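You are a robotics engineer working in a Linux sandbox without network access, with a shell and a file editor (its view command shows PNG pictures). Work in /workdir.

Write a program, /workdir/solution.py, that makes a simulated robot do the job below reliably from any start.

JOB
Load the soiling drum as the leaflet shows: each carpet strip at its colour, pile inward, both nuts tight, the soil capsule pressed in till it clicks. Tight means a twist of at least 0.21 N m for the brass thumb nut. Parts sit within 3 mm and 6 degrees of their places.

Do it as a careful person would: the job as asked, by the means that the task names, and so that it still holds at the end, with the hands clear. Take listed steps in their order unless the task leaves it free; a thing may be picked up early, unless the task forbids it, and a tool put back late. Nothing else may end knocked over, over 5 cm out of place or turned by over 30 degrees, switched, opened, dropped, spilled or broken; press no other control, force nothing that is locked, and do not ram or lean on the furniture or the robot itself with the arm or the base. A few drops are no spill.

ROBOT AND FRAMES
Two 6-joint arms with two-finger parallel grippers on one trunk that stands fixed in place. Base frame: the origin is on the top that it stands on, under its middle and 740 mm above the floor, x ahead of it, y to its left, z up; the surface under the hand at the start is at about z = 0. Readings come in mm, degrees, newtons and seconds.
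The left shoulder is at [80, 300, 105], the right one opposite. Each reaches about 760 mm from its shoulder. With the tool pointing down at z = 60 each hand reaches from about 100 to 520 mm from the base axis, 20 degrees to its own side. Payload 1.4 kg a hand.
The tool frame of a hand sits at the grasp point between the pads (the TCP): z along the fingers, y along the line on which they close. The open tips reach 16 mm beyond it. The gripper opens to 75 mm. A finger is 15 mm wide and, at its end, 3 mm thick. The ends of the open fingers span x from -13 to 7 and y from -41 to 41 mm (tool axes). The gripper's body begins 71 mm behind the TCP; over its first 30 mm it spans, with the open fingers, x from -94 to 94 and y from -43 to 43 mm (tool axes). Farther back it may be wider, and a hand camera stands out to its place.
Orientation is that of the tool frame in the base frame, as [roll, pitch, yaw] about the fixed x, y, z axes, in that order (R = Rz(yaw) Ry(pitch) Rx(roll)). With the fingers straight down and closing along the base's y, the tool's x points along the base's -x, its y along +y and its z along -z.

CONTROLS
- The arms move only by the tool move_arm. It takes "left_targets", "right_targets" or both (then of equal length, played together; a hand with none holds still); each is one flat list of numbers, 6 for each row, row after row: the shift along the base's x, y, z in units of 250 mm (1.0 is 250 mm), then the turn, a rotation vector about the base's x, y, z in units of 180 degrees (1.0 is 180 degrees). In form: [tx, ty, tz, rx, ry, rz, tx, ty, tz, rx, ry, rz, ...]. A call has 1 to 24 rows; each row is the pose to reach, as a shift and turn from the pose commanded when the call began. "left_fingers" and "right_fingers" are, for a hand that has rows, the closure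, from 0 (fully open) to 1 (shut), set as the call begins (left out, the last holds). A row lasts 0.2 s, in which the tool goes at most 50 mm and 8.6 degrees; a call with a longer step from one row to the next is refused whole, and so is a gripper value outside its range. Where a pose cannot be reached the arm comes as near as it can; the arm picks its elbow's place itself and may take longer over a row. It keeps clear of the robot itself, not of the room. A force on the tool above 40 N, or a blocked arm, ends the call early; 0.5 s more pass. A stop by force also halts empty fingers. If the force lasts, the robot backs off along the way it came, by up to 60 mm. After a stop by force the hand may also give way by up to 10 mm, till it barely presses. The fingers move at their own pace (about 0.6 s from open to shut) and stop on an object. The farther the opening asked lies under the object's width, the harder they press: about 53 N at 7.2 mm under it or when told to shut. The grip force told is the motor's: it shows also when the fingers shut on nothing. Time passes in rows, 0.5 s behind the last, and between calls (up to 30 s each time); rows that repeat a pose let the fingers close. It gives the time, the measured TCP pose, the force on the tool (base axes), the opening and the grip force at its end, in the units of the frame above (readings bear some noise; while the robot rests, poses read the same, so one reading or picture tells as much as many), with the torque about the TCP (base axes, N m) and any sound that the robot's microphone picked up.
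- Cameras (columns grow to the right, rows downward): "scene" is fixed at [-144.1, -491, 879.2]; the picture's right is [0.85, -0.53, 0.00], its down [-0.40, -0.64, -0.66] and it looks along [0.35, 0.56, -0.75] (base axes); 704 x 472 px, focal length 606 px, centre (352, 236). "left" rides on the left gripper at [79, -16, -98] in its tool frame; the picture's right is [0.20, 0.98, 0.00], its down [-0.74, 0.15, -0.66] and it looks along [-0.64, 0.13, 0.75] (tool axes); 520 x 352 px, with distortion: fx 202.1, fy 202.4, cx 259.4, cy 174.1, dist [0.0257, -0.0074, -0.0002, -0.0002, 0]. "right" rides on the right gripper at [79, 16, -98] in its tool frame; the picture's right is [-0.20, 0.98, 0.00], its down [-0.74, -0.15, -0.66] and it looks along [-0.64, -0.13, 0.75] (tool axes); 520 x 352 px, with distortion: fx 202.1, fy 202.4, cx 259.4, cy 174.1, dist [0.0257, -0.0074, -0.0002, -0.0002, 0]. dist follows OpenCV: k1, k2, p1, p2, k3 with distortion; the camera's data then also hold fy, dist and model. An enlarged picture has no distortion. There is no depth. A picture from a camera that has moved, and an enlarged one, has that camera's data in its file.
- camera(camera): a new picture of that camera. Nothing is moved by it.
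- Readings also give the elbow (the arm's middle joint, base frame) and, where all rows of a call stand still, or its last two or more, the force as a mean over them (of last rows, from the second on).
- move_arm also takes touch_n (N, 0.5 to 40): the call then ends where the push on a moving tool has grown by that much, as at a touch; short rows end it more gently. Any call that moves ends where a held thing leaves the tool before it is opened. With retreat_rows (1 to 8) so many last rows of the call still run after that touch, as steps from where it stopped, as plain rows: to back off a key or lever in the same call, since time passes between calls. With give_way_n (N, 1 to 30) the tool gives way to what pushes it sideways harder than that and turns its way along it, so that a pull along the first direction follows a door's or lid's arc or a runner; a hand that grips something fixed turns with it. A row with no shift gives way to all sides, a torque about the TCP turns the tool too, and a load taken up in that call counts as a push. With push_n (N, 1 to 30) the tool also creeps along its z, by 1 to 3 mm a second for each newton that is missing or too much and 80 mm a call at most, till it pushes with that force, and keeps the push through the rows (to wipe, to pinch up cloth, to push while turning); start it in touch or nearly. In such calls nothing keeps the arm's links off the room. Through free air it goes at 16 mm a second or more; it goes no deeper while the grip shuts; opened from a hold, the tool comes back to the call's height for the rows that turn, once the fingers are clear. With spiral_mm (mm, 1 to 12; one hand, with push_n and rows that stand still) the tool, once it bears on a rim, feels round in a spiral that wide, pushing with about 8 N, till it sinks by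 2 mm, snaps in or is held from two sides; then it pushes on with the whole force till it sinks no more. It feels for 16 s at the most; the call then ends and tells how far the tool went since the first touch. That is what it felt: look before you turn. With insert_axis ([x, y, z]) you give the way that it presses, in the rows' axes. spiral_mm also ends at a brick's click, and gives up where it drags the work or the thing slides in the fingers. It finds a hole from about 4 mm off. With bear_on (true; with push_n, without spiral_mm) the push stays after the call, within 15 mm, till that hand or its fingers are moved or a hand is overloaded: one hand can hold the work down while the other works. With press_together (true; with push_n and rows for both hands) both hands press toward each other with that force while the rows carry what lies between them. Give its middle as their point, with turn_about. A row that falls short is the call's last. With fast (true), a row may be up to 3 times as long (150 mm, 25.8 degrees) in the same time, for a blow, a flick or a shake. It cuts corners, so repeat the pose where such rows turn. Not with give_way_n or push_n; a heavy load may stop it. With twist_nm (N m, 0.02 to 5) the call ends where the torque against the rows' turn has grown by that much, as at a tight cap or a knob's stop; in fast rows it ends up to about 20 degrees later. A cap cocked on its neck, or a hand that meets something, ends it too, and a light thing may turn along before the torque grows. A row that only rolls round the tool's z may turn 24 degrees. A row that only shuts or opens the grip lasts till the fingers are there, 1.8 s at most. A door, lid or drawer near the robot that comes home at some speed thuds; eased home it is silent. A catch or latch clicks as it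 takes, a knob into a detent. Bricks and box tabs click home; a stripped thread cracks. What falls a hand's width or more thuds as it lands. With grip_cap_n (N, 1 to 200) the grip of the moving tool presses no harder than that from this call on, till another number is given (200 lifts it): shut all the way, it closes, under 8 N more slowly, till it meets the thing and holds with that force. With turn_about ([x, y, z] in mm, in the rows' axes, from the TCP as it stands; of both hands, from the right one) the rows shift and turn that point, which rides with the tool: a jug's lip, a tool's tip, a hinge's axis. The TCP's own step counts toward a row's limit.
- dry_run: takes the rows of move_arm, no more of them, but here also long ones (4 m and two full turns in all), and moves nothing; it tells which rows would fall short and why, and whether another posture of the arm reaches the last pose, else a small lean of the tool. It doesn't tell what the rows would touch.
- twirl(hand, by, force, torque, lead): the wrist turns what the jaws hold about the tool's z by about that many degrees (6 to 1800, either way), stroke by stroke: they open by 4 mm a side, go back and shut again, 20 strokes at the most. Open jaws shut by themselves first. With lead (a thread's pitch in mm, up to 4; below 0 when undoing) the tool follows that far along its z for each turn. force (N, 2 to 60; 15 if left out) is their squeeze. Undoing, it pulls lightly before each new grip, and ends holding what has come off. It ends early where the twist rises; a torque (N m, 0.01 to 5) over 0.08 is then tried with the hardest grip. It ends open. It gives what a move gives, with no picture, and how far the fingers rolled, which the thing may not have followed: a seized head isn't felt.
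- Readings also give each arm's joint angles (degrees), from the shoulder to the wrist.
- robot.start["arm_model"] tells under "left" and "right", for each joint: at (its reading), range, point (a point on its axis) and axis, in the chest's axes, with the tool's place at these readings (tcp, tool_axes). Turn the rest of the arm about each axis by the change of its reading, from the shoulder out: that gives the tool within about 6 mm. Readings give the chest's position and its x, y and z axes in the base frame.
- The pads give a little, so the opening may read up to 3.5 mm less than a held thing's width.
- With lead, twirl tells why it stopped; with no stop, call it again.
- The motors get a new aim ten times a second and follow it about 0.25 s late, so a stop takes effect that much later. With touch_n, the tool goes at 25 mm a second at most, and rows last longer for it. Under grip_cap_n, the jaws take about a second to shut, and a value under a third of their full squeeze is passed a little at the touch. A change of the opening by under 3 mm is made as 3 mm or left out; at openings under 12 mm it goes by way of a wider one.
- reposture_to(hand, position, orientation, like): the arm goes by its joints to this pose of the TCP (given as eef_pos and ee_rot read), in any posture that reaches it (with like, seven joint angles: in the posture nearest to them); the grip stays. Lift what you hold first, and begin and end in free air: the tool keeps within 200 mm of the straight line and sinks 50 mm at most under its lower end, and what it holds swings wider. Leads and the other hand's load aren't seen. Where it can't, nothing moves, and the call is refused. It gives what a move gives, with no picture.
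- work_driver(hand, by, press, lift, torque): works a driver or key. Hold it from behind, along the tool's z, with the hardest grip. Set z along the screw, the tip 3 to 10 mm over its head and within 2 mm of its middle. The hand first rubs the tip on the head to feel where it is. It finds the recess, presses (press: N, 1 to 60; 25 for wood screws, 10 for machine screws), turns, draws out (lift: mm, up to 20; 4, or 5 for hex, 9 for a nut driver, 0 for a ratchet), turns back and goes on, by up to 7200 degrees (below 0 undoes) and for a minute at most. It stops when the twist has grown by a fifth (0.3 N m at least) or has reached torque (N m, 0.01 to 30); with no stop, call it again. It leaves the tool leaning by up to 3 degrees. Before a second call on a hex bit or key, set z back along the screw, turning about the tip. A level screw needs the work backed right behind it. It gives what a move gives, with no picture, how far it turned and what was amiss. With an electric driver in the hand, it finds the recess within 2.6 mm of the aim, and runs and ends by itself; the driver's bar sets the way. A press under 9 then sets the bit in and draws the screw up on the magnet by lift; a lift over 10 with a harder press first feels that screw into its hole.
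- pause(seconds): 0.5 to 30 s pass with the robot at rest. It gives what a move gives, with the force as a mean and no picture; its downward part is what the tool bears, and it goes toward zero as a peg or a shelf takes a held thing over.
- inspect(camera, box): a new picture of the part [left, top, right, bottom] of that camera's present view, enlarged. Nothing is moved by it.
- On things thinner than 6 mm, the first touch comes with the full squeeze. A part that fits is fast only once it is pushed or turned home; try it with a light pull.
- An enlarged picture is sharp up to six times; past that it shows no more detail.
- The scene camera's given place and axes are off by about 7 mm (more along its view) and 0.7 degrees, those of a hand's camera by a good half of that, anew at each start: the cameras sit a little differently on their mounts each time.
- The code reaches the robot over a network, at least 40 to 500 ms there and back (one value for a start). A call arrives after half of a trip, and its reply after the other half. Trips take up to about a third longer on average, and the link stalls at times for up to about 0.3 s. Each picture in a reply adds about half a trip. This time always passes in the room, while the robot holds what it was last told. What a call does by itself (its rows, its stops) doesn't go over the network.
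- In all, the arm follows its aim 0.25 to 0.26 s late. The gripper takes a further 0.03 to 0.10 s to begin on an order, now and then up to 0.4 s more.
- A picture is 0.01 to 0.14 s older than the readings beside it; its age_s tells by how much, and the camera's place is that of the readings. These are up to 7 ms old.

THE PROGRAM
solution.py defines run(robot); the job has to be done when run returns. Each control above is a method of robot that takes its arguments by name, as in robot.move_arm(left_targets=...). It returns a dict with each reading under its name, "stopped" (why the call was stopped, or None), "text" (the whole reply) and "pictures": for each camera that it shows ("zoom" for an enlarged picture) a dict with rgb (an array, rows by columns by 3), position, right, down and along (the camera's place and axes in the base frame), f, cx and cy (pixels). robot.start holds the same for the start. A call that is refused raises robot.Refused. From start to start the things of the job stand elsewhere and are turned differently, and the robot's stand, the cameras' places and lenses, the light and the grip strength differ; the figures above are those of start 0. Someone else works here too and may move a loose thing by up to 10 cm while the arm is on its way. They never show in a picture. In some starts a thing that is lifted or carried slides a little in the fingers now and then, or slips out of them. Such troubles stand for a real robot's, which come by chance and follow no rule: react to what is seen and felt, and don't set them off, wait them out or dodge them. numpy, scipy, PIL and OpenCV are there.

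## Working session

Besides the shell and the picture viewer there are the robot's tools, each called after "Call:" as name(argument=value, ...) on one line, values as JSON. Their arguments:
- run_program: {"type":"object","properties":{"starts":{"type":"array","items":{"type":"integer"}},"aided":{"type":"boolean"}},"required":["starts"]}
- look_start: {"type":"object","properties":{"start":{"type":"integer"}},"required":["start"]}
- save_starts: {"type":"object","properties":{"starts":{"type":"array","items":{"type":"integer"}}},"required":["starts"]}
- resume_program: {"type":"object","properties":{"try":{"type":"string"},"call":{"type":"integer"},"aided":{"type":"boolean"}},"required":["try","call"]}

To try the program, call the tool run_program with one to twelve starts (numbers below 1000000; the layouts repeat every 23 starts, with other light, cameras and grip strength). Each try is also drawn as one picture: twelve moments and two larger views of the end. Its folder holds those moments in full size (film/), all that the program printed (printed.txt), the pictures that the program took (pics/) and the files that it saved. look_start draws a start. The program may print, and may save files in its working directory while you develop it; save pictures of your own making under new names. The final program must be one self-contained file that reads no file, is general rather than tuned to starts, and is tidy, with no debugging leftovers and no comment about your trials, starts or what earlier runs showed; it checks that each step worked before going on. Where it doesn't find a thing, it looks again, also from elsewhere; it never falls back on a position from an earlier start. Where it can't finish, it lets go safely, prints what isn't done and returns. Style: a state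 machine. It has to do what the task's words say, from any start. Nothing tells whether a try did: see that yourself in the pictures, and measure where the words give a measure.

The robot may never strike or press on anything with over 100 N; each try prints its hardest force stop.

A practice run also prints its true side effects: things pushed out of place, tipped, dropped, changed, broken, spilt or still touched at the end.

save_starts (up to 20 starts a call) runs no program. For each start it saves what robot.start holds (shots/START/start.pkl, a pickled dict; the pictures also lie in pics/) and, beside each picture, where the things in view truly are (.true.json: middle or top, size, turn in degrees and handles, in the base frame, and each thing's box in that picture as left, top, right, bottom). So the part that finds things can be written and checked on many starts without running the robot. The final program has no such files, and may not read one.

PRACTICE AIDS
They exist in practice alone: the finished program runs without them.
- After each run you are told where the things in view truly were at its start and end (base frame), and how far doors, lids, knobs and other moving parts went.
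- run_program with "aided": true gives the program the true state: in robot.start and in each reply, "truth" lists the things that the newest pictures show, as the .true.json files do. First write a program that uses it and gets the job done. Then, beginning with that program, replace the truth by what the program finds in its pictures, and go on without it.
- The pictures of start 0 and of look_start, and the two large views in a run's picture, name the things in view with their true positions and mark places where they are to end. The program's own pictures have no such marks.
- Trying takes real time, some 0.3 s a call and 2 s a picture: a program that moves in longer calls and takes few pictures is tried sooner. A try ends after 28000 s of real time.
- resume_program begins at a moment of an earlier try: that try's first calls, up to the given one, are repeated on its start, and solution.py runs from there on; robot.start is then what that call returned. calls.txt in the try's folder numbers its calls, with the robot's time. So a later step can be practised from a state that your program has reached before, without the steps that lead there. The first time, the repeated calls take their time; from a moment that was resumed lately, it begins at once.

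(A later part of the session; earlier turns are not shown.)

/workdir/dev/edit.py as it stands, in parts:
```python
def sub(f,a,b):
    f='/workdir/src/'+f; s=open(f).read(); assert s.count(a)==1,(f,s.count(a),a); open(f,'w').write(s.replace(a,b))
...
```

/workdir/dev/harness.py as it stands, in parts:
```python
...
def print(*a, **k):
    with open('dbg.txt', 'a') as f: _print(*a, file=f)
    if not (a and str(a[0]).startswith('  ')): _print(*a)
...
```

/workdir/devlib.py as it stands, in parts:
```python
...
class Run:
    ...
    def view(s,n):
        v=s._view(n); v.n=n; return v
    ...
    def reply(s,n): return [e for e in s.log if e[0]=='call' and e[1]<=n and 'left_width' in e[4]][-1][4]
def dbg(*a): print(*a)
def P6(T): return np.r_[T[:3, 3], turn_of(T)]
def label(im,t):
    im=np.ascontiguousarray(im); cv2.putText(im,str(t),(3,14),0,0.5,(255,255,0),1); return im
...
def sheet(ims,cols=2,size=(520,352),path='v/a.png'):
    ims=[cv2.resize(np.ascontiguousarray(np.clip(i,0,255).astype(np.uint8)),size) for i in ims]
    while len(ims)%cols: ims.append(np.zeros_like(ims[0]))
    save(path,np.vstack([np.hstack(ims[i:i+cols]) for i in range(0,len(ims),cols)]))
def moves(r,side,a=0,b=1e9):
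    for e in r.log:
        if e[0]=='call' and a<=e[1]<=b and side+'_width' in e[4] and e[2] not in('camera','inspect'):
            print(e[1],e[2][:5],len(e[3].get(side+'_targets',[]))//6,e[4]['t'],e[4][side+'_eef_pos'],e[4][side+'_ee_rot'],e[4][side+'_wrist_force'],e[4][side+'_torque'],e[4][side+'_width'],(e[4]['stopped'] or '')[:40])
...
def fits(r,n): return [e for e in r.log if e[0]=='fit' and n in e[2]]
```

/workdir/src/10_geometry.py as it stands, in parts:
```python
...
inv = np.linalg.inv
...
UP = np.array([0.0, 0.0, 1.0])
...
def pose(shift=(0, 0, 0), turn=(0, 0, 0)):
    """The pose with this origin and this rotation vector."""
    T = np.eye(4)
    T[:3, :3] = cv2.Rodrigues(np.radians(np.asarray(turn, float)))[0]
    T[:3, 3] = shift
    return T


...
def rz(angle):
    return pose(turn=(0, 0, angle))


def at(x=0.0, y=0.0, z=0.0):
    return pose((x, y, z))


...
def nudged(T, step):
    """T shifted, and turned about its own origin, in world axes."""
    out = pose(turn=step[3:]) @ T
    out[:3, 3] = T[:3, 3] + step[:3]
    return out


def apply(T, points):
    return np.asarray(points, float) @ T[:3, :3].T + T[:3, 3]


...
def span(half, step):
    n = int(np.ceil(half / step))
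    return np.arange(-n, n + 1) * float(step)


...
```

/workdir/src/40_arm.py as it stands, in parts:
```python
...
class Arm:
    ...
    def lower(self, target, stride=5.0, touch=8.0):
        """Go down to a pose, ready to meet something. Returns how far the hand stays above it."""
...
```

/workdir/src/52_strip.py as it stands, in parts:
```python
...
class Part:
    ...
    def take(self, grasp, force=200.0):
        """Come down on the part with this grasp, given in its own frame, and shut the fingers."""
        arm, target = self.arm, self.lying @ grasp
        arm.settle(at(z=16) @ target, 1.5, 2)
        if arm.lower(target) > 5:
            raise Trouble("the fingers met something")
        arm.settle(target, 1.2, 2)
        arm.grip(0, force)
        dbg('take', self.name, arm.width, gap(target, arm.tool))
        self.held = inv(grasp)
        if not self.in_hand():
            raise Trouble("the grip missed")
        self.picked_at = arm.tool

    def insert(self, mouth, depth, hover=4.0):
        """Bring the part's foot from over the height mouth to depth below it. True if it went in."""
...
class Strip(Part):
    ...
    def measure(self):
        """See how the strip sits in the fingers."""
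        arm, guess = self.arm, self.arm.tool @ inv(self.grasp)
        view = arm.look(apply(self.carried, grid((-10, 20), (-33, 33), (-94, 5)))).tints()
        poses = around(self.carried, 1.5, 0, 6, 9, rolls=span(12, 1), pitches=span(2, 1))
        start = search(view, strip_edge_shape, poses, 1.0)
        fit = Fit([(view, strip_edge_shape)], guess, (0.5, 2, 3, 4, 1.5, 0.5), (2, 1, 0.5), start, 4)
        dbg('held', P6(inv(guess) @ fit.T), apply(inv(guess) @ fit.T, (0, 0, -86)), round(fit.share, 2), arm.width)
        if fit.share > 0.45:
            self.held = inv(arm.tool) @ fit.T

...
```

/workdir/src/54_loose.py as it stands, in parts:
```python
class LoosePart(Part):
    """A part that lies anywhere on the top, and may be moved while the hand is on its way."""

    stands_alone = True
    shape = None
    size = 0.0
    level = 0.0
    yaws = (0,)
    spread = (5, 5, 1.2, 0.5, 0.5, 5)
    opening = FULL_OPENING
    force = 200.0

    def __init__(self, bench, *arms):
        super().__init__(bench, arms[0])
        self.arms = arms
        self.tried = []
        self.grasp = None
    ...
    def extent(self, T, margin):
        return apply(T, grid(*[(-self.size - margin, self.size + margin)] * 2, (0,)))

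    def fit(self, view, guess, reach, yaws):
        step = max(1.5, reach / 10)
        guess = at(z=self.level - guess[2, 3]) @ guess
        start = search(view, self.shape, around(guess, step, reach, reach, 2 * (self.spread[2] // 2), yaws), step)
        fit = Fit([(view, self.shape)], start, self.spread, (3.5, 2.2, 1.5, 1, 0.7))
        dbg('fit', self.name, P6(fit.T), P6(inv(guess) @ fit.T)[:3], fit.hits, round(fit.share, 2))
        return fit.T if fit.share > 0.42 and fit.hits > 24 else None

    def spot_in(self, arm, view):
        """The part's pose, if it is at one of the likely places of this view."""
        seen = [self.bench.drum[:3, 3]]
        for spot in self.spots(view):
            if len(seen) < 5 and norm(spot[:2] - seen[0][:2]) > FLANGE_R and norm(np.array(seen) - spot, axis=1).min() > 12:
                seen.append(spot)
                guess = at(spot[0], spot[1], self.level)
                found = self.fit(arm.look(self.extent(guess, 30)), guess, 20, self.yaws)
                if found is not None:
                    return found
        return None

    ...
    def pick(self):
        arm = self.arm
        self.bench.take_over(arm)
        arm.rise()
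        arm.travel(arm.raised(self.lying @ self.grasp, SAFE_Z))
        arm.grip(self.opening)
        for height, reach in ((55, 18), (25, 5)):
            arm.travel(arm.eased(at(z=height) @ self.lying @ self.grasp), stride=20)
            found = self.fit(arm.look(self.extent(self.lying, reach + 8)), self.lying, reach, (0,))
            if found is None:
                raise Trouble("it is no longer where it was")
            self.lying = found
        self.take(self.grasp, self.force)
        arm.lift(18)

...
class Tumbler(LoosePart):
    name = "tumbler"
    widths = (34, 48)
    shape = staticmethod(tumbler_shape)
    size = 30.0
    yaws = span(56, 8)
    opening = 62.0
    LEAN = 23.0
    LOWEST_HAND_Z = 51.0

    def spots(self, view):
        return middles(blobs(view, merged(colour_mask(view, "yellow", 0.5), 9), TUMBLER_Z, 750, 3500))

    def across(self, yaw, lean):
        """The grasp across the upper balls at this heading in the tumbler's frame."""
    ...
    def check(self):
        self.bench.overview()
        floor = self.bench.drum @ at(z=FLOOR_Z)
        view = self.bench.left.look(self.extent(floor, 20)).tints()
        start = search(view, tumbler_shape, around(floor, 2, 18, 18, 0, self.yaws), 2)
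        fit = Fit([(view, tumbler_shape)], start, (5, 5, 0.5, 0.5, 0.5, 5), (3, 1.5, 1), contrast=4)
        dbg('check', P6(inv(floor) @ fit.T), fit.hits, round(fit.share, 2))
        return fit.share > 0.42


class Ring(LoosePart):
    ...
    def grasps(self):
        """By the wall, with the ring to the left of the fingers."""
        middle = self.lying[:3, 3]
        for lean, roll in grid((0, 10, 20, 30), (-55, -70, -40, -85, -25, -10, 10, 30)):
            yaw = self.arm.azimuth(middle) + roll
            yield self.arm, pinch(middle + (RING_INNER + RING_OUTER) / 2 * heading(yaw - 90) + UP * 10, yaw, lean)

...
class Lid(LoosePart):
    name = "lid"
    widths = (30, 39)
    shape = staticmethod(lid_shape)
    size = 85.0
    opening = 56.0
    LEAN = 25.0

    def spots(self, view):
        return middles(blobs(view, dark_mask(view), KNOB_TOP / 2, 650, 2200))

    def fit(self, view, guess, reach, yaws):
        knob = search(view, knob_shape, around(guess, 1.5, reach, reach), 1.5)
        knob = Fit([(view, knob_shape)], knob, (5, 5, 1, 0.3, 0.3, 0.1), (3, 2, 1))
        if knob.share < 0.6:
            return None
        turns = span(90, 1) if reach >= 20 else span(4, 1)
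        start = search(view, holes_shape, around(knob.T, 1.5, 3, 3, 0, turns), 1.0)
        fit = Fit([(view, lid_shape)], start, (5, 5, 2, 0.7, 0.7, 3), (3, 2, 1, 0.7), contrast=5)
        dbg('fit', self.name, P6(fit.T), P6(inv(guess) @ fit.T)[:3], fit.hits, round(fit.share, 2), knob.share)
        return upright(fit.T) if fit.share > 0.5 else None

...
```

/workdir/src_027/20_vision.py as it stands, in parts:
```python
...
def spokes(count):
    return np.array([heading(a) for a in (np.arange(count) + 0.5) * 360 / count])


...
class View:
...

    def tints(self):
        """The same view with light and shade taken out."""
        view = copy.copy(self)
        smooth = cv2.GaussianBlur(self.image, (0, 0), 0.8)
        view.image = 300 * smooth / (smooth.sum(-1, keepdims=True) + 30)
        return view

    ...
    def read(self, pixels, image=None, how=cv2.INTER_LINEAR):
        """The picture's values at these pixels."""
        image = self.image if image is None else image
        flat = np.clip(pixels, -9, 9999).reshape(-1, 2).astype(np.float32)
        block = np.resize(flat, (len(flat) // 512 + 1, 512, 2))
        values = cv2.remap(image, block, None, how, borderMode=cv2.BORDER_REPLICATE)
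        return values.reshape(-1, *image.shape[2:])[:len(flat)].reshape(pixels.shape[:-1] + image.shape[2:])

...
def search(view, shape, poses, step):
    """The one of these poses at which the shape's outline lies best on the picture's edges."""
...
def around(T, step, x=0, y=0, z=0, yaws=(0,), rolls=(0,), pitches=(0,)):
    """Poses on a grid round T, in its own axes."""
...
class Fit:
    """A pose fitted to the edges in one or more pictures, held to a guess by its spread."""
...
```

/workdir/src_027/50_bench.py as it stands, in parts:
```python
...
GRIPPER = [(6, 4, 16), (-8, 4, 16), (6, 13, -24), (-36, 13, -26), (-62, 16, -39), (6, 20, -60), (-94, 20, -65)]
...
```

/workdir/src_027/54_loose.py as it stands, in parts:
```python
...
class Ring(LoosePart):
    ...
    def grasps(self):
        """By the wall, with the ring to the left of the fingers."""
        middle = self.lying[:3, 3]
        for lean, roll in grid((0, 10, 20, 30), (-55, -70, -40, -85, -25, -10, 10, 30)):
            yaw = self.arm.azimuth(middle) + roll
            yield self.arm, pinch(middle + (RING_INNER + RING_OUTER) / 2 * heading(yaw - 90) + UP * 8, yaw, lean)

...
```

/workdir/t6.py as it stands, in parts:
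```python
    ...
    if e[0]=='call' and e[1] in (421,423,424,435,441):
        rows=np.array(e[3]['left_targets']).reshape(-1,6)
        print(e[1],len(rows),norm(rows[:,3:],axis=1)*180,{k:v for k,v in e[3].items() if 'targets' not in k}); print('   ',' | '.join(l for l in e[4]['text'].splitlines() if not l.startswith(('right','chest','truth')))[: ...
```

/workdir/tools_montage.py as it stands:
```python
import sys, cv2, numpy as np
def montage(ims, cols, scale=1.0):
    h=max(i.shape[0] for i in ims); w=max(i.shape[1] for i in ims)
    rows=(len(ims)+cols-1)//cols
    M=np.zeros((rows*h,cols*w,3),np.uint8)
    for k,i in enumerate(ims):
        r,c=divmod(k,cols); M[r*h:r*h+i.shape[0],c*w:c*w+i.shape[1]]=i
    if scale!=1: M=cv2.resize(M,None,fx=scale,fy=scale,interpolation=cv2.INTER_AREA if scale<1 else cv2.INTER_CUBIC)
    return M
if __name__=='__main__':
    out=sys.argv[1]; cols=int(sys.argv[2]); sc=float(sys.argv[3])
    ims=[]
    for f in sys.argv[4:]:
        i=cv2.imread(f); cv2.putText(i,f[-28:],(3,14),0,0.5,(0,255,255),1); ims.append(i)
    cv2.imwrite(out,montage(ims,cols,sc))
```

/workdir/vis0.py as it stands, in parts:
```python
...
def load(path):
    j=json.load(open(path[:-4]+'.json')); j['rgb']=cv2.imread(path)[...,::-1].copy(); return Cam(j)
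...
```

```bash
cd /workdir && python3 - <<'E'
import sys
sys.path.insert(0,'dev')
from edit import *
sub('20_vision.py','''    def tints(self):
        """The same view with light and shade taken out."""''','''    def tints(self, shade=0.0):
        """The same view with only this share of its light and shade."""''')
sub('20_vision.py','view.image = 300 * smooth / (smooth.sum(-1, keepdims=True) + 30)','view.image = shade * self.image + (1 - shade) * 300 * smooth / (smooth.sum(-1, keepdims=True) + 30)')
sub('52_strip.py','(-94, 5)))).tints()','(-94, 5)))).tints(0.4)')
sub('52_strip.py','''        if arm.lower(target) > 5:
''','''        if all(arm.lower(target) > 5 for _ in range(2)):
''')
sub('54_loose.py','    yaws = (0,)\n','    turn = 0\n')
sub('54_loose.py','''    def fit(self, view, guess, reach, yaws):
        step = max(1.5, reach / 10)
        guess = at(z=self.level - guess[2, 3]) @ guess
''','''    def fit(self, view, guess, reach, turn):
        """The part's pose, if it lies within this reach and turn of the guess."""
        step, yaws = max(1.5, reach / 12), span(turn, 8)
        guess = at(z=self.level - guess[2, 3]) @ guess
''')
sub('54_loose.py','guess, 20, self.yaws)','guess, 20, self.turn)')
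sub('54_loose.py','((55, 18), (25, 5))','((55, 30), (25, 8))')
sub('54_loose.py','self.lying, reach, (0,))','self.lying, reach, 0)')
sub('54_loose.py','    yaws = span(56, 8)\n','    turn = 56\n')
sub('54_loose.py','around(floor, 2, 18, 18, 0, self.yaws), 2)','around(floor, 2, 18, 18, 0, span(self.turn, 8)), 2)')
sub('54_loose.py','(3, 1.5, 1), contrast=4)','(3, 2, 2), contrast=4)')
sub('54_loose.py','self.extent(floor, 20)).tints()','self.extent(floor, 20)).tints(0.4)')
sub('54_loose.py','+ UP * 10, yaw, lean)','+ UP * 8, yaw, lean)')
sub('54_loose.py','''    def fit(self, view, guess, reach, yaws):
        knob''','''    def fit(self, view, guess, reach, turn):
        knob''')
sub('54_loose.py','''        turns = span(90, 1) if reach >= 20 else span(4, 1)
        start = search(view, holes_shape, around(knob.T, 1.5, 3, 3, 0, turns), 1.0)''','''        start = search(view, holes_shape, around(knob.T, 1.5, 3, 3, 0, span(max(turn, 4), 1)), 1.0)''')
sub('54_loose.py','''    size = 85.0
''','''    size = 85.0
    turn = 90
''')
E
grep -n "yaws" src/5*.py
python3 - <<'E'
from devlib import *
import json,re
for t in json.load(open(glob.glob('shots/3/pics/*scene*.true.json')[0])):
    if 'leaf' in str(t): print(t)
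r=Run('035_start118')
pts=np.array([(x,w*(37+t),z) for w in(-1,1) for x,t,z in GRIPPER]+[(79,0,-98),(93,0,-98),(-94,0,-100)])
for side in('left','right'):
  out=[]
  for e in r.log:
    if e[0]=='call' and side+'_eef_pos' in e[4] and side+'_targets' in e[3] and e[2]=='move_arm':
        T=pose(e[4][side+'_eef_pos'],Rotation.from_euler('xyz',e[4][side+'_ee_rot'],degrees=True).as_rotvec(degrees=True))
        P=apply(T,pts); k=P[:,0].argmax()
        if -60<P[k,1]<420: out.append((P[k,0],e[1],P[k],e[4][side+'_wrist_force']))
  for o in sorted(out,key=lambda o:-o[0])[:5]: print(side,o[1:])
# tumbler check
for d in sorted(glob.glob('runs/035_*')):
    q=Run(d[5:]); s=open(d+'/dbg.txt').read(); m=re.search(r'== check tumbler.*?\[(\d+) \d+s\] check',s,re.S)
    if m:
        n=int(m[1]); v=q.view(n).tints(.4); g=fits(q,n)[0][3]
        f=Fit([(v,tumbler_shape)],g,(5,5,.5,.5,.5,5),(3,2,2),contrast=4); print(d[-3:],P6(f.T),round(f.share,2),P6(fits(q,n)[0][4])[:2])
E
```

```text
src/54_loose.py:36:        step, yaws = max(1.5, reach / 12), span(turn, 8)
src/54_loose.py:38:        start = search(view, self.shape, around(guess, step, reach, reach, 2 * (self.spread[2] // 2), yaws), step)
src/54_loose.py:347:        start = search(view, holes, around(body.T, 0.75, y=1.5, yaws=span(6, 0.4)), 0.75)
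left (1, array([493.25, 240.5 , 226.7 ]), [4.7, 0.7, 0.8])
left (49, array([489.19, 240.6 , 250.11]), [1.1, -0.5, 0.7])
left (48, array([489.05, 239.94, 249.29]), [0.1, 0.6, 0.4])
left (124, array([488.8 , 332.56, 249.05]), [1.8, 0.7, 2.0])
left (125, array([488.45, 332.7 , 248.45]), [-0.8, -0.1, -1.2])
right (331, array([382.53,  90.86, 260.04]), [0.3, 1.2, -3.5])
right (332, array([382.2 ,  90.85, 260.34]), [1.3, 1.5, -2.2])
right (334, array([380.34,  91.3 , 259.45]), [0.0, 0.3, -2.4])
right (330, array([378.78,  94.48, 258.56]), [1.6, 2.8, -1.3])
right (340, array([377.61,  95.08, 231.4 ]), [0.3, 1.6, -0.4])
115 [294.21 110.42   4.78  -0.03   0.23  14.49] 0.98 [294.2  110.39]
116 [299.62  94.05   4.72  -0.26   0.3   12.23] 0.98 [299.28  94.18]
117 [291.69  97.74   4.68   0.13   0.21  12.26] 0.95 [291.76  97.86]
118 [320.41 105.29   5.04  -0.24   0.14  14.42] 0.89 [320.3  105.23]
120 [297.2   97.84   4.5   -0.22   0.21  15.09] 0.98 [297.33  98.08]
121 [299.87  99.98   4.62   0.03   0.22   9.99] 1.0 [299.79  99.92]
122 [288.89 111.67   4.22  -0.09   0.28  10.9 ] 0.98 [288.81 111.6 ]
123 [294.06 108.06   4.86  -0.37   0.36  14.5 ] 0.91 [294.1 108.2]
124 [294.49  80.77   4.75  -0.38   0.29  14.04] 0.86 [294.17  81.05]
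130 [299.17  89.94   4.7   -0.15   0.24  10.59] 1.0 [299.18  89.97]
133 [300.97  97.86   4.85  -0.03   0.24  16.46] 1.0 [300.96  97.8 ]
```

```bash
cd /workdir && ls shots/3 shots/3/pics; python3 - <<'E'
import json,glob
for s in (3,0,7):
  for f in glob.glob('shots/%d/pics/*scene*.true.json'%s)+glob.glob('shots/%d/*scene*.true.json'%s):
    d=json.load(open(f))
    for t in (d if isinstance(d,list) else d.get('things',d)):
        if 'leaf' in str(t) or 'noteb' in str(t): print(s,t)
E
rm -f v/a.png; python3 - <<'E'
from devlib import *
fs=sorted(glob.glob('runs/035_start118/film/*'))
print(fs)
ims=[cv2.imread(f)[...,::-1] for f in fs[:12]]
print(ims[0].shape)
a=ims[0].astype(float)
sheet([label(i[20:300,380:700].copy(),f[-12:]) for i,f in zip(ims,fs)],4,(400,350))
E
```

```text
shots/3:
pics
start.pkl

shots/3/pics:
000_left.json
000_left.png
000_left.true.json
000_right.json
000_right.png
000_right.true.json
000_scene.json
000_scene.png
000_scene.true.json
3 {'name': 'leaflet', 'centre': [558.0, 179.0, 133.0], 'size': [420.0, 193.0, 265.0], 'yaw': -83.0, 'tilt': 0, 'foot_top_z': [0.0, 265.0], 'box': [247, 50, 442, 197]}
3 {'name': 'notebook', 'centre': [575.0, -370.0, 7.0], 'size': [155.0, 210.0, 13.0], 'yaw': -86.0, 'tilt': 0, 'foot_top_z': [0.0, 13.0], 'box': [519, 160, 601, 232]}
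0 {'name': 'leaflet', 'centre': [557.0, 214.0, 133.0], 'size': [420.0, 193.0, 265.0], 'yaw': -91.0, 'tilt': 0, 'foot_top_z': [0.0, 265.0], 'box': [364, 0, 577, 242]}
0 {'name': 'notebook', 'centre': [575.0, -370.0, 7.0], 'size': [155.0, 210.0, 13.0], 'yaw': -86.0, 'tilt': 0, 'foot_top_z': [0.0, 13.0], 'box': [610, 298, 704, 434]}
7 {'name': 'leaflet', 'centre': [554.0, 201.0, 133.0], 'size': [420.0, 193.0, 265.0], 'yaw': -83.0, 'tilt': 0, 'foot_top_z': [0.0, 265.0], 'box': [253, 36, 439, 178]}
7 {'name': 'notebook', 'centre': [575.0, -370.0, 7.0], 'size': [155.0, 210.0, 13.0], 'yaw': -86.0, 'tilt': 0, 'foot_top_z': [0.0, 13.0], 'box': [520, 142, 596, 211]}
['runs/035_start118/film/00_0s.png', 'runs/035_start118/film/01_35s.png', 'runs/035_start118/film/02_86s.png', 'runs/035_start118/film/03_124s.png', 'runs/035_start118/film/04_176s.png', 'runs/035_start118/film/05_272s.png', 'runs/035_start118/film/06_377s.png', 'runs/035_start118/film/07_575s.png', 'runs/035_start118/film/08_672s.png', 'runs/035_start118/film/09_788s.png', 'runs/035_start118/film/10_975s.png', 'runs/035_start118/film/11_1098s.png']
(400, 640, 3)
```

View /workdir/v/a.png

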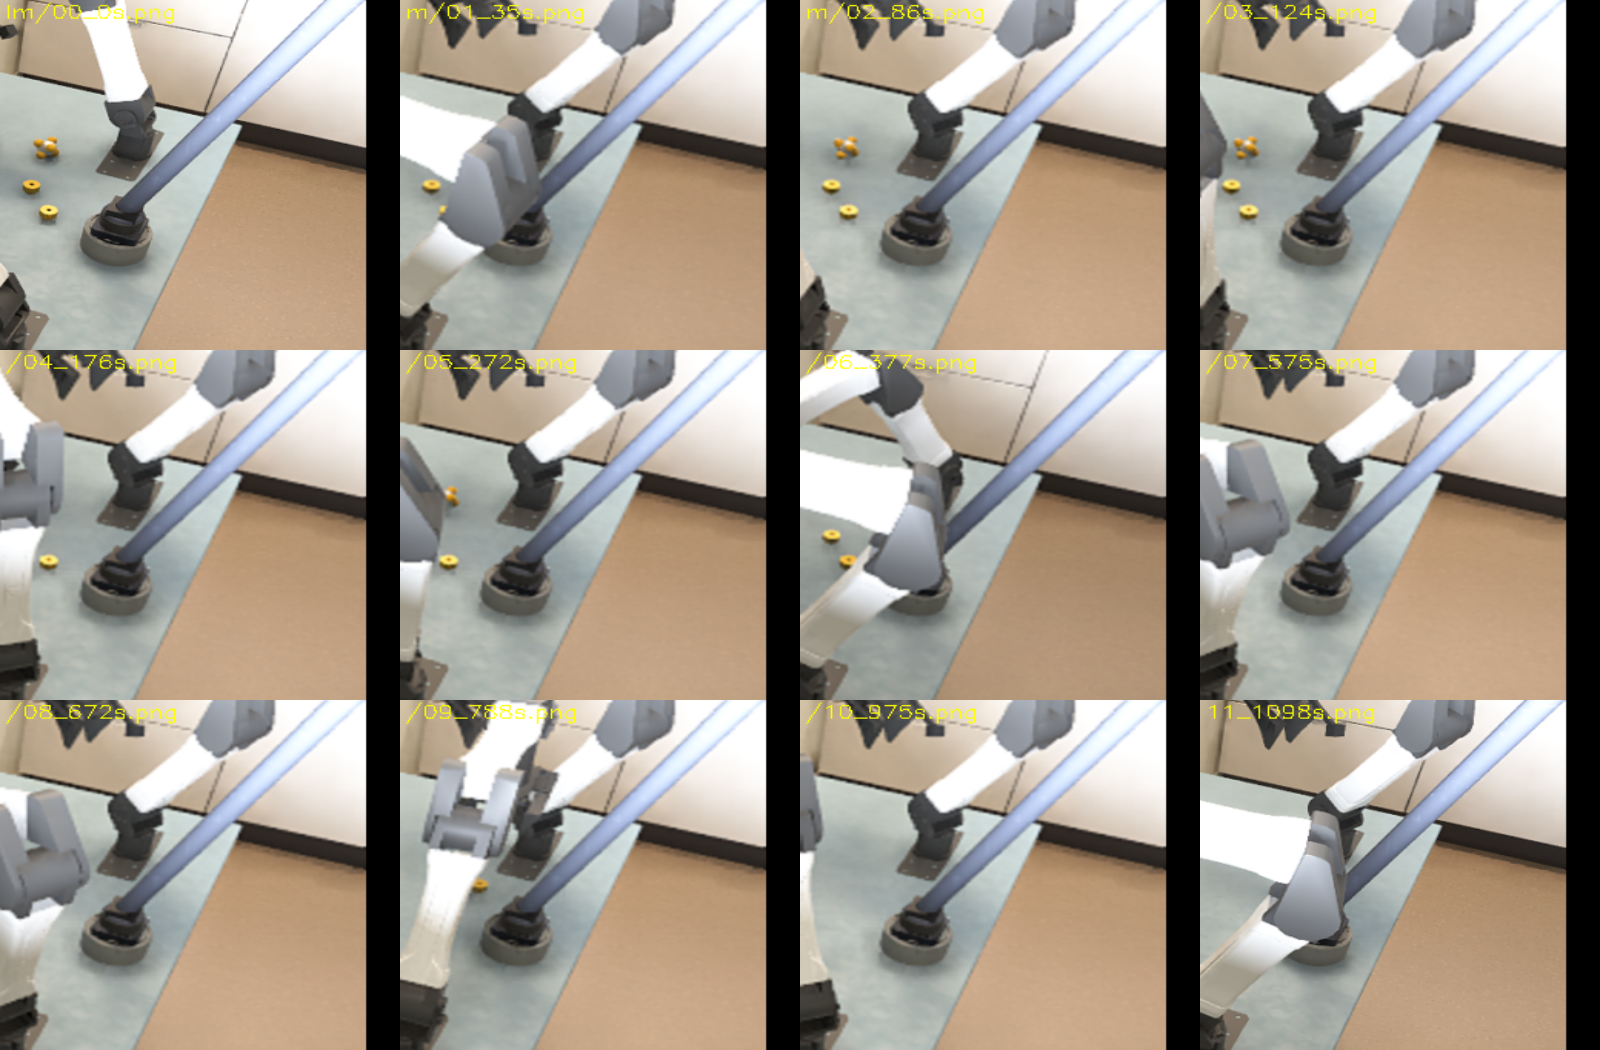

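```bash
cd /workdir && rm -f v/a.png; python3 - <<'E'
from devlib import *
fs=sorted(glob.glob('runs/035_start118/film/*'))
ims=[cv2.imread(f)[...,::-1] for f in fs[:12]]
a=ims[0].astype(float)
sheet([label(np.clip(np.abs(i-a)*3,0,255).astype(np.uint8)[20:200,200:440].copy() if k else i[20:200,200:440].copy(),f[-12:]) for k,(i,f) in enumerate(zip(ims,fs))],4,(360,270))
E
grep "==" runs/035_start118/dbg.txt | grep "pick\|secure" | cut -c1-50 | tr -s ' ' | tr '\n' ';'
```

```text
 [50 86s] == pick cream strip 1; [74 119s] == secure cream strip 1; [77 124s] == pick cream strip 2; [97 155s] == secure cream strip 2; [100 159s] == pick cream strip 3; [123 193s] == secure cream strip 3; [126 198s] == pick red strip 1; [149 231s] == secure red strip 1; [152 235s] == pick red strip 2; [175 267s] == secure red strip 2; [178 272s] == pick red strip 3; [201 308s] == secure red strip 3; [206 312s] == pick tumbler; [218 329s] == pick tumbler; [231 349s] == pick tumbler; [260 392s] == secure tumbler; [267 399s] == pick seal ring; [300 447s] == secure seal ring; [310 457s] == pick lid; [343 506s] == secure lid; [348 509s] == pick thumb nut 1; [377 544s] == secure thumb nut 1; [471 745s] == pick thumb nut 2; [487 761s] == pick thumb nut 2; [515 782s] == pick thumb nut 2; [546 823s] == secure thumb nut 2; [654 1035s] == pick soil capsule; [683 1071s] == secure soil capsule;
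```

View /workdir/v/a.png

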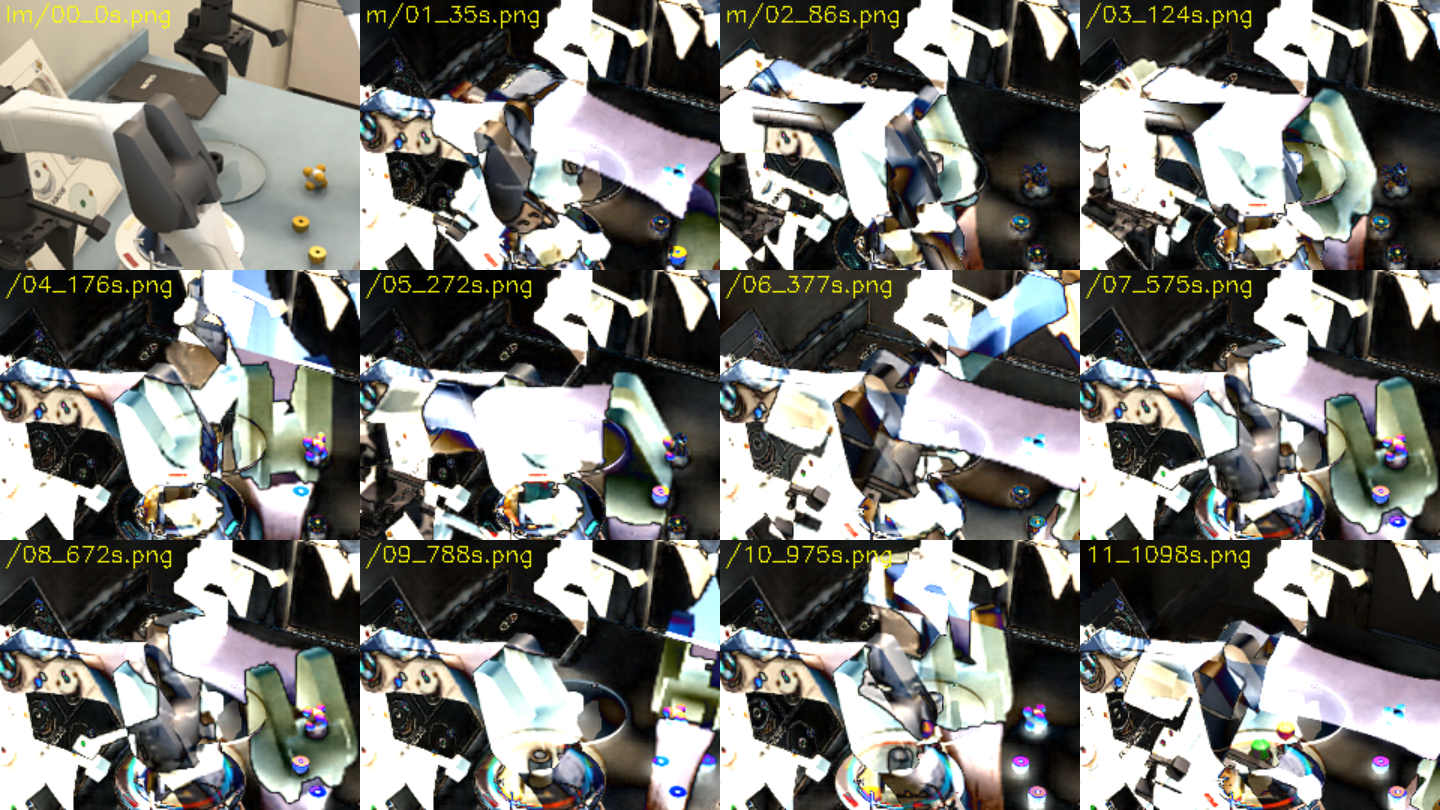

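```bash
cd /workdir && rm -f v/a.png; python3 - <<'E'
from devlib import *
fs=sorted(glob.glob('runs/035_start118/film/*'))
ims=[cv2.imread(f)[...,::-1] for f in fs[:12]]
sheet([label(ims[k][20:230,100:310].copy(),fs[k][-12:]) for k in (0,1,4,6,7,9,10,11)],4,(420,420))
g=[cv2.cvtColor(i,cv2.COLOR_RGB2GRAY).astype(np.float32) for i in ims]
for k in range(12):
    t=g[0][40:75,200:240]
    res=cv2.matchTemplate(cv2.resize(g[k][34:81,194:246],None,fx=4,fy=4),cv2.resize(t,None,fx=4,fy=4),cv2.TM_CCOEFF_NORMED)
    print(fs[k][-12:],np.array(np.unravel_index(res.argmax(),res.shape))/4-6,res.max())
E
```

```text
lm/00_0s.png [0. 0.] 0.99982256
m/01_35s.png [0. 0.] 0.97670686
m/02_86s.png [-6. -6.] 0.0012953186
/03_124s.png [-1.25 -0.5 ] 0.57198584
/04_176s.png [0. 0.] 0.9773455
/05_272s.png [-0.25  0.  ] 0.97604525
/06_377s.png [0. 0.] 0.9773197
/07_575s.png [-0.75  0.25] 0.97607046
/08_672s.png [-0.75  0.25] 0.9759061
/09_788s.png [-0.75  0.25] 0.97700626
/10_975s.png [-0.75  0.25] 0.97681373
11_1098s.png [-0.75  0.25] 0.98529553
```

View /workdir/v/a.png

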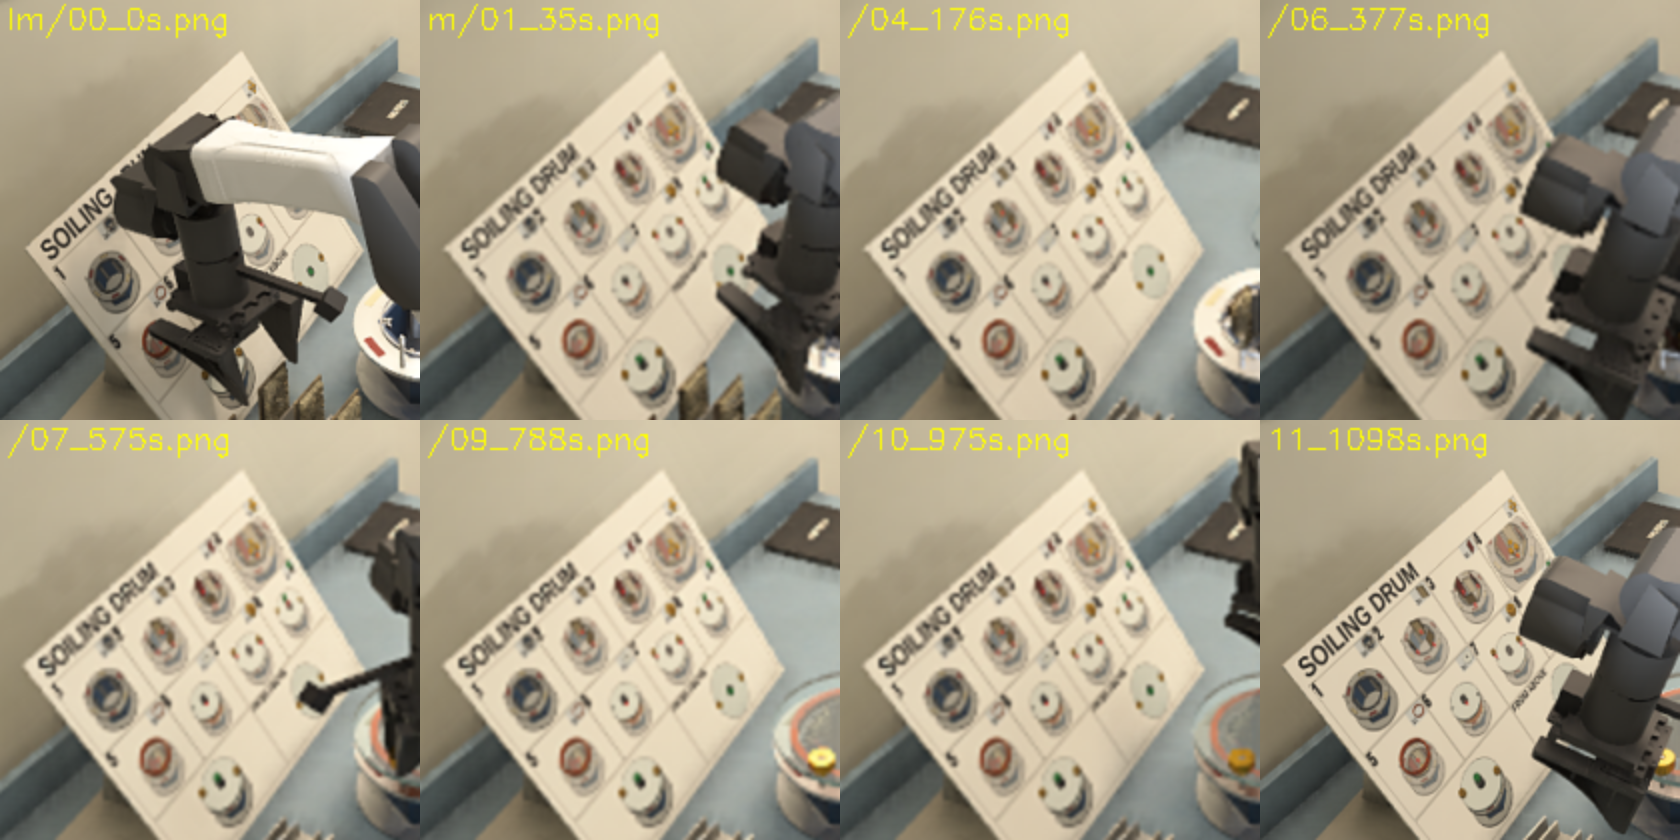

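```bash
cd /workdir && sed -n '/== pick seal/,/== check seal/p' runs/035_start118/dbg.txt | grep "==" ; python3 - <<'E'
from devlib import *
import pickle
r=Run('035_start118')
moves(r,'left',275,281)
calls={e[1]:e for e in r.log if e[0]=='call'}
def TT(rep): return pose(rep['left_eef_pos'],Rotation.from_euler('xyz',rep['left_ee_rot'],degrees=True).as_rotvec(degrees=True))
n=279
for n in (278,279):
  T0=TT(r.reply(n-1)); rows=np.array(calls[n][3]['left_targets']).reshape(-1,6)*([250]*3+[180]*3)
  ring=at(0,-74,12+2)  # approx centre in the tool frame
  L=at(558,179,0)@rz(7)
  for row in rows:
    T=nudged(T0,row); 
    best=[]
    for s in (74,):
        P=apply(at(-24,5,0)@T,(0,s,12)+79*spokes(24)); Q=apply(inv(L),P)
        d=((Q[:,2]*193/265-96.5)-Q[:,0])*0.81; d=np.where(np.abs(Q[:,1])<215,d,999)
        print(n,T[:3,3],P.mean(0),round(d.min()))
E
```

```text
  [267 399s] == pick seal ring
  [277 413s] == place seal ring
  [296 441s] == check seal ring
275 move_ 5 410.5 [387.0, 495.3, 23.4] [179.3, 3.5, 169.3] [-0.7, 0.7, 1.1] [0.04, 0.0, -0.02] 34.6 
276 move_ 5 412.4 [386.1, 495.8, 21.8] [178.9, 3.2, 169.4] [-0.5, 0.8, 1.2] [-0.03, 0.05, -0.01] 8.4 
277 move_ 2 413.4 [384.5, 494.6, 34.9] [179.5, 2.5, 169.4] [0.7, 0.6, -1.3] [-0.02, 0.0, 0.01] 8.4 
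278 move_ 8 415.7 [391.3, 497.7, 174.0] [175.7, 7.4, 168.8] [-1.4, -1.5, -2.1] [0.01, -0.04, -0.02] 8.4 
279 move_ 17 419.7 [202.3, 103.4, 160.7] [-179.8, 2.3, 95.6] [0.7, -0.4, -0.2] [-0.01, 0.11, 0.0] 8.4 
278 [384.56 494.95  54.39] [374.78 572.77  43.69] 999
278 [384.6  495.29  73.87] [374.92 573.18  63.81] 999
278 [384.63 495.61  93.33] [375.03 573.58  83.92] 999
278 [384.64 495.93 112.78] [375.13 573.96 104.01] 999
278 [384.64 496.25 132.21] [375.2  574.33 124.08] 999
278 [384.62 496.55 151.62] [375.25 574.7  144.13] 999
278 [384.59 496.85 171.  ] [375.28 575.05 164.15] 999
278 [384.59 496.85 171.  ] [375.28 575.05 164.15] 999
279 [400.86 463.04 174.85] [397.96 539.66 168.1 ] 999
279 [406.79 428.28 175.49] [409.52 502.95 168.36] 999
279 [409.15 393.8  175.92] [417.35 466.08 168.42] 999
279 [408.07 359.98 176.14] [421.51 429.45 168.28] 65
279 [403.68 327.15 176.14] [422.12 393.4  167.92] 54
279 [396.17 295.65 175.92] [419.33 358.29 167.36] 56
279 [385.75 265.77 175.48] [413.32 324.45 166.58] 63
279 [372.67 237.78 174.81] [404.32 292.16 165.59] 72
279 [357.2  211.91 173.93] [392.57 261.68 164.39] 83
279 [339.62 188.37 172.81] [378.32 233.26 162.97] 96
279 [320.23 167.33 171.47] [361.88 207.08 161.33] 110
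279 [299.36 148.9  169.9 ] [343.52 183.31 159.47] 126
279 [277.33 133.17 168.11] [323.57 162.07 157.39] 142
279 [254.45 120.2  166.08] [302.33 143.44 155.09] 159
279 [231.07 110.01 163.83] [280.13 127.48 152.58] 177
279 [207.48 102.56 161.34] [257.26 114.19 149.84] 195
279 [207.48 102.56 161.34] [257.26 114.19 149.84] 195
```

```bash
cd /workdir && sed -n '/== check seal/,/== find thumb/p' runs/035_start118/dbg.txt | grep -v "stopped\|every row\|would fall\|stops so far" | cut -c1-150 | head -40;  python3 - <<'E'
from devlib import *
r=Run('035_start118')
moves(r,'right',300,327)
E
```

```text
  [296 441s] == check seal ring
  [300 447s] drum left [-0.55 -0.37 -0.84  0.19 -0.05 -0.24] 123 0.79 0.3
  [300 447s] check [ 0.24 -0.19 -0.28 -0.23 -0.22  0.  ] 0.5583333333333333
  [300 447s] == secure seal ring
  [300 447s] == find lid
  [309 457s] fit lid [ 404.63 -165.57   -1.48   -0.82    0.97    4.09] [-2.08 -2.21 -1.48] 194 0.84 1.0
  [310 457s] grasp right False [ 400.82 -168.91   31.6 ] 41.26745726433795 25.000000000000004
  [310 457s] == pick lid
  [314 464s] fit lid [ 412.76 -168.81   -1.28   -0.69    0.53    3.51] [ 7.88 -3.82  0.2 ] 169 0.89 1.0
  [316 465s] fit lid [ 411.79 -167.73   -1.67   -0.72    0.5     3.72] [-0.9   1.14 -0.38] 153 0.78 1.0
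  [321 472s] take lid 35.3 [-1.16 -0.99 -1.43 -0.27  0.19  0.08]
  [322 473s] == place lid
  [323 473s] held right [ 1.74  0.8   0.91 -0.54  0.19 -0.37] 0.72 [0.51 0.46] 35.3
  [323 473s]    at [  55.27 -283.74    5.98   -1.63    2.62   -2.1 ]
  [326 479s] drum left [-0.75 -0.5  -0.95  0.16 -0.05 -0.35] 159 0.74 0.25
  [329 484s] held left [-3.65  3.53 -0.27  0.52 -0.36  0.53] 0.64 [0.38 0.33] 35.3
  [329 484s]    at [ -1.81   1.06 135.62  -0.64  -0.28   0.79]
  [333 488s] held left [ 2.18 -1.42 -0.19  0.05  0.14 -0.16] 0.58 [0.42 0.35] 35.3
  [333 488s]    at [  3.24  -1.71 127.86  -0.01  -0.03  -0.26]
  [333 488s] holes [ 2.85 -1.71  5.88  3.63 -1.71  5.84]
  [336 492s] held left [-0.99  0.31 -0.3  -0.08 -0.07  0.06] 0.58 [0.39 0.33] 35.3
  [336 492s]    at [ -0.42  -0.62 126.68  -0.02   0.08   0.04]
  [336 492s] holes [-0.36 -0.62  4.71 -0.47 -0.62  4.66]
  [338 494s] held left [ 0.03 -0.07  0.08  0.09  0.09  0.15] 0.62 [0.39 0.34] 35.3
  [338 494s]    at [ -0.31  -0.4  116.86   0.28  -0.03   0.08]
  [338 494s] lag [ 0.5  1.1 -2.2] [-0.19 -0.4  -5.55 -0.43 -0.4  -4.72]
  [339 498s] lag 2.0817537798633623 [2.6 4.9 0.4] [ -0.66  -0.34 -28.39  -0.92  -0.34 -27.37]
  [341 501s] == check lid
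  [343 506s] drum left [-0.05  0.19 -0.12  0.08  0.04 -0.  ] 123 0.57 0.28
  [343 506s] check [-0.67 -0.02 -0.12  0.31  0.09  0.  ] 0.7357142857142858
  [343 506s] == secure lid
  [343 506s] == find thumb nut 1
301 move_ 0 450.3 [212.1, -369.0, 191.4] [179.9, 18.3, 156.9] [0.3, 0.2, 0.5] [-0.01, 0.01, 0.03] 47.1 
302 move_ 5 452.2 [212.2, -368.7, 191.4] [179.8, 18.3, 156.9] [-0.6, -0.5, -0.8] [0.0, 0.01, 0.0] 74.9 
303 move_ 10 454.9 [183.9, -192.3, 188.1] [-179.3, 14.3, -138.3] [-0.6, -1.6, -1.6] [0.0, -0.02, 0.02] 74.9 
306 move_ 7 457.3 [225.5, -298.2, 187.2] [-179.2, 14.0, -178.0] [-0.6, 0.1, 0.4] [0.03, -0.05, 0.01] 74.9 
311 move_ 7 460.3 [358.9, -169.1, 158.5] [179.9, 23.2, -142.4] [-1.6, -1.1, -0.2] [0.02, -0.02, -0.01] 74.9 
312 move_ 5 462.2 [359.5, -169.0, 158.3] [179.9, 23.1, -142.5] [-0.2, -0.6, 0.3] [0.04, 0.01, 0.02] 55.9 
313 move_ 5 463.8 [361.9, -168.0, 86.5] [-179.5, 23.6, -141.9] [0.6, 0.5, 1.1] [-0.01, 0.0, 0.0] 55.9 
315 move_ 3 465.3 [366.7, -172.3, 54.6] [180.0, 23.1, -142.3] [0.3, 1.1, 0.5] [-0.04, 0.01, -0.03] 55.9 
317 move_ 2 466.6 [367.4, -171.7, 45.1] [-180.0, 23.0, -142.7] [-0.6, -0.2, 0.0] [-0.02, -0.01, 0.03] 55.9 
318 move_ 5 468.3 [369.3, -170.5, 29.8] [-180.0, 23.2, -142.8] [0.2, 0.0, 0.1] [0.02, 0.01, 0.02] 55.9 
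319 move_ 2 469.3 [365.7, -171.9, 26.1] [-179.7, 22.8, -142.6] [1.1, 0.2, -1.4] [-0.01, 0.02, 0.01] 55.9 
320 move_ 2 470.4 [365.9, -170.8, 28.4] [-179.7, 22.9, -142.3] [-0.4, 0.0, -1.0] [0.02, 0.0, 0.04] 55.9 
321 move_ 5 472.2 [366.1, -170.9, 28.4] [-179.8, 22.9, -142.3] [0.2, 0.7, -0.6] [-0.05, -0.04, 0.0] 35.3 
322 move_ 2 473.2 [357.8, -174.3, 37.1] [179.5, 20.6, -142.5] [0.6, -0.4, -4.1] [0.01, 0.04, 0.01] 35.3 
324 move_ 0 477.4 [358.3, -174.3, 37.8] [179.6, 20.7, -142.5] [-0.6, -0.3, -2.6] [-0.02, -0.02, 0.02] 35.3 
325 move_ 0 479.1 [358.4, -174.2, 37.9] [179.6, 20.7, -142.5] [-0.5, 0.6, -3.6] [-0.03, -0.01, 0.03] 35.3 
327 move_ 8 481.5 [360.2, -173.4, 177.6] [179.8, 21.6, -142.4] [-0.7, -1.4, -3.4] [0.01, -0.01, 0.0] 35.3 
```

```bash
cd /workdir && python3 - <<'E'
from devlib import *
r=Run('035_start118')
calls={e[1]:e for e in r.log if e[0]=='call'}
pts=np.array([(x,w*(37+t),z) for w in(-1,1) for x,t,z in GRIPPER]+[(93,16,-98),(93,-16,-98),(-94,43,-100),(-94,-43,-100),(-60,0,-200),(60,0,-200),(0,60,-200),(0,-60,-200)])
L=at(558,179,0)@rz(7)
out=[]
for n,e in calls.items():
  if e[2]!='move_arm' or n<2: continue
  for side in('left','right'):
    if side+'_targets' not in e[3]: continue
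    rep=r.reply(n-1); T0=pose(rep[side+'_eef_pos'],Rotation.from_euler('xyz',rep[side+'_ee_rot'],degrees=True).as_rotvec(degrees=True))
    best=(999,)
    for row in np.array(e[3][side+'_targets']).reshape(-1,6)*([250]*3+[180]*3):
        Q=apply(inv(L),apply(nudged(T0,row),pts)); d=((Q[:,2]*193/265-96.5)-Q[:,0])*0.81; d=np.where((np.abs(Q[:,1])<225)&(Q[:,2]<280),d,999)
        if d.min()<best[0]: best=(round(d.min()),side,n,e[4]['t'],Q[d.argmin()])
    out.append(best)
for o in sorted(out,key=lambda o:o[0])[:8]: print(o)
E
grep "fit seal" runs/035_start118/dbg.txt; grep -h "truly" runs/035_start118/printed.txt | head -2 | cut -c1-100
```

```text
(40, 'left', 132, 207.9, array([-90.45, 223.8 ,  76.63]))
(40, 'left', 133, 209.8, array([-91.54, 223.85,  74.86]))
(41, 'left', 130, 205.8, array([-90.58, 223.73,  77.13]))
(41, 'left', 131, 206.9, array([-90.46, 223.79,  77.17]))
(47, 'left', 134, 211.2, array([-90.05, 224.13,  89.38]))
(50, 'left', 54, 93.7, array([-102.87,  130.5 ,   76.77]))
(50, 'left', 55, 94.7, array([-102.99,  130.59,   76.33]))
(50, 'left', 56, 96.6, array([-103.24,  130.34,   75.4 ]))
  [266 399s] fit seal ring [388.29 566.92   2.24   0.61  -0.29  -0.  ] [-2.11 -2.97  2.24] 112 0.93
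  [271 406s] fit seal ring [389.78 566.42   6.55   0.62  -0.11  -0.  ] [ 1.49 -0.5   6.55] 95 0.79
  [273 408s] fit seal ring [389.21 566.67   6.29   0.78  -0.16  -0.  ] [-0.56  0.32  6.29] 83 0.74
```

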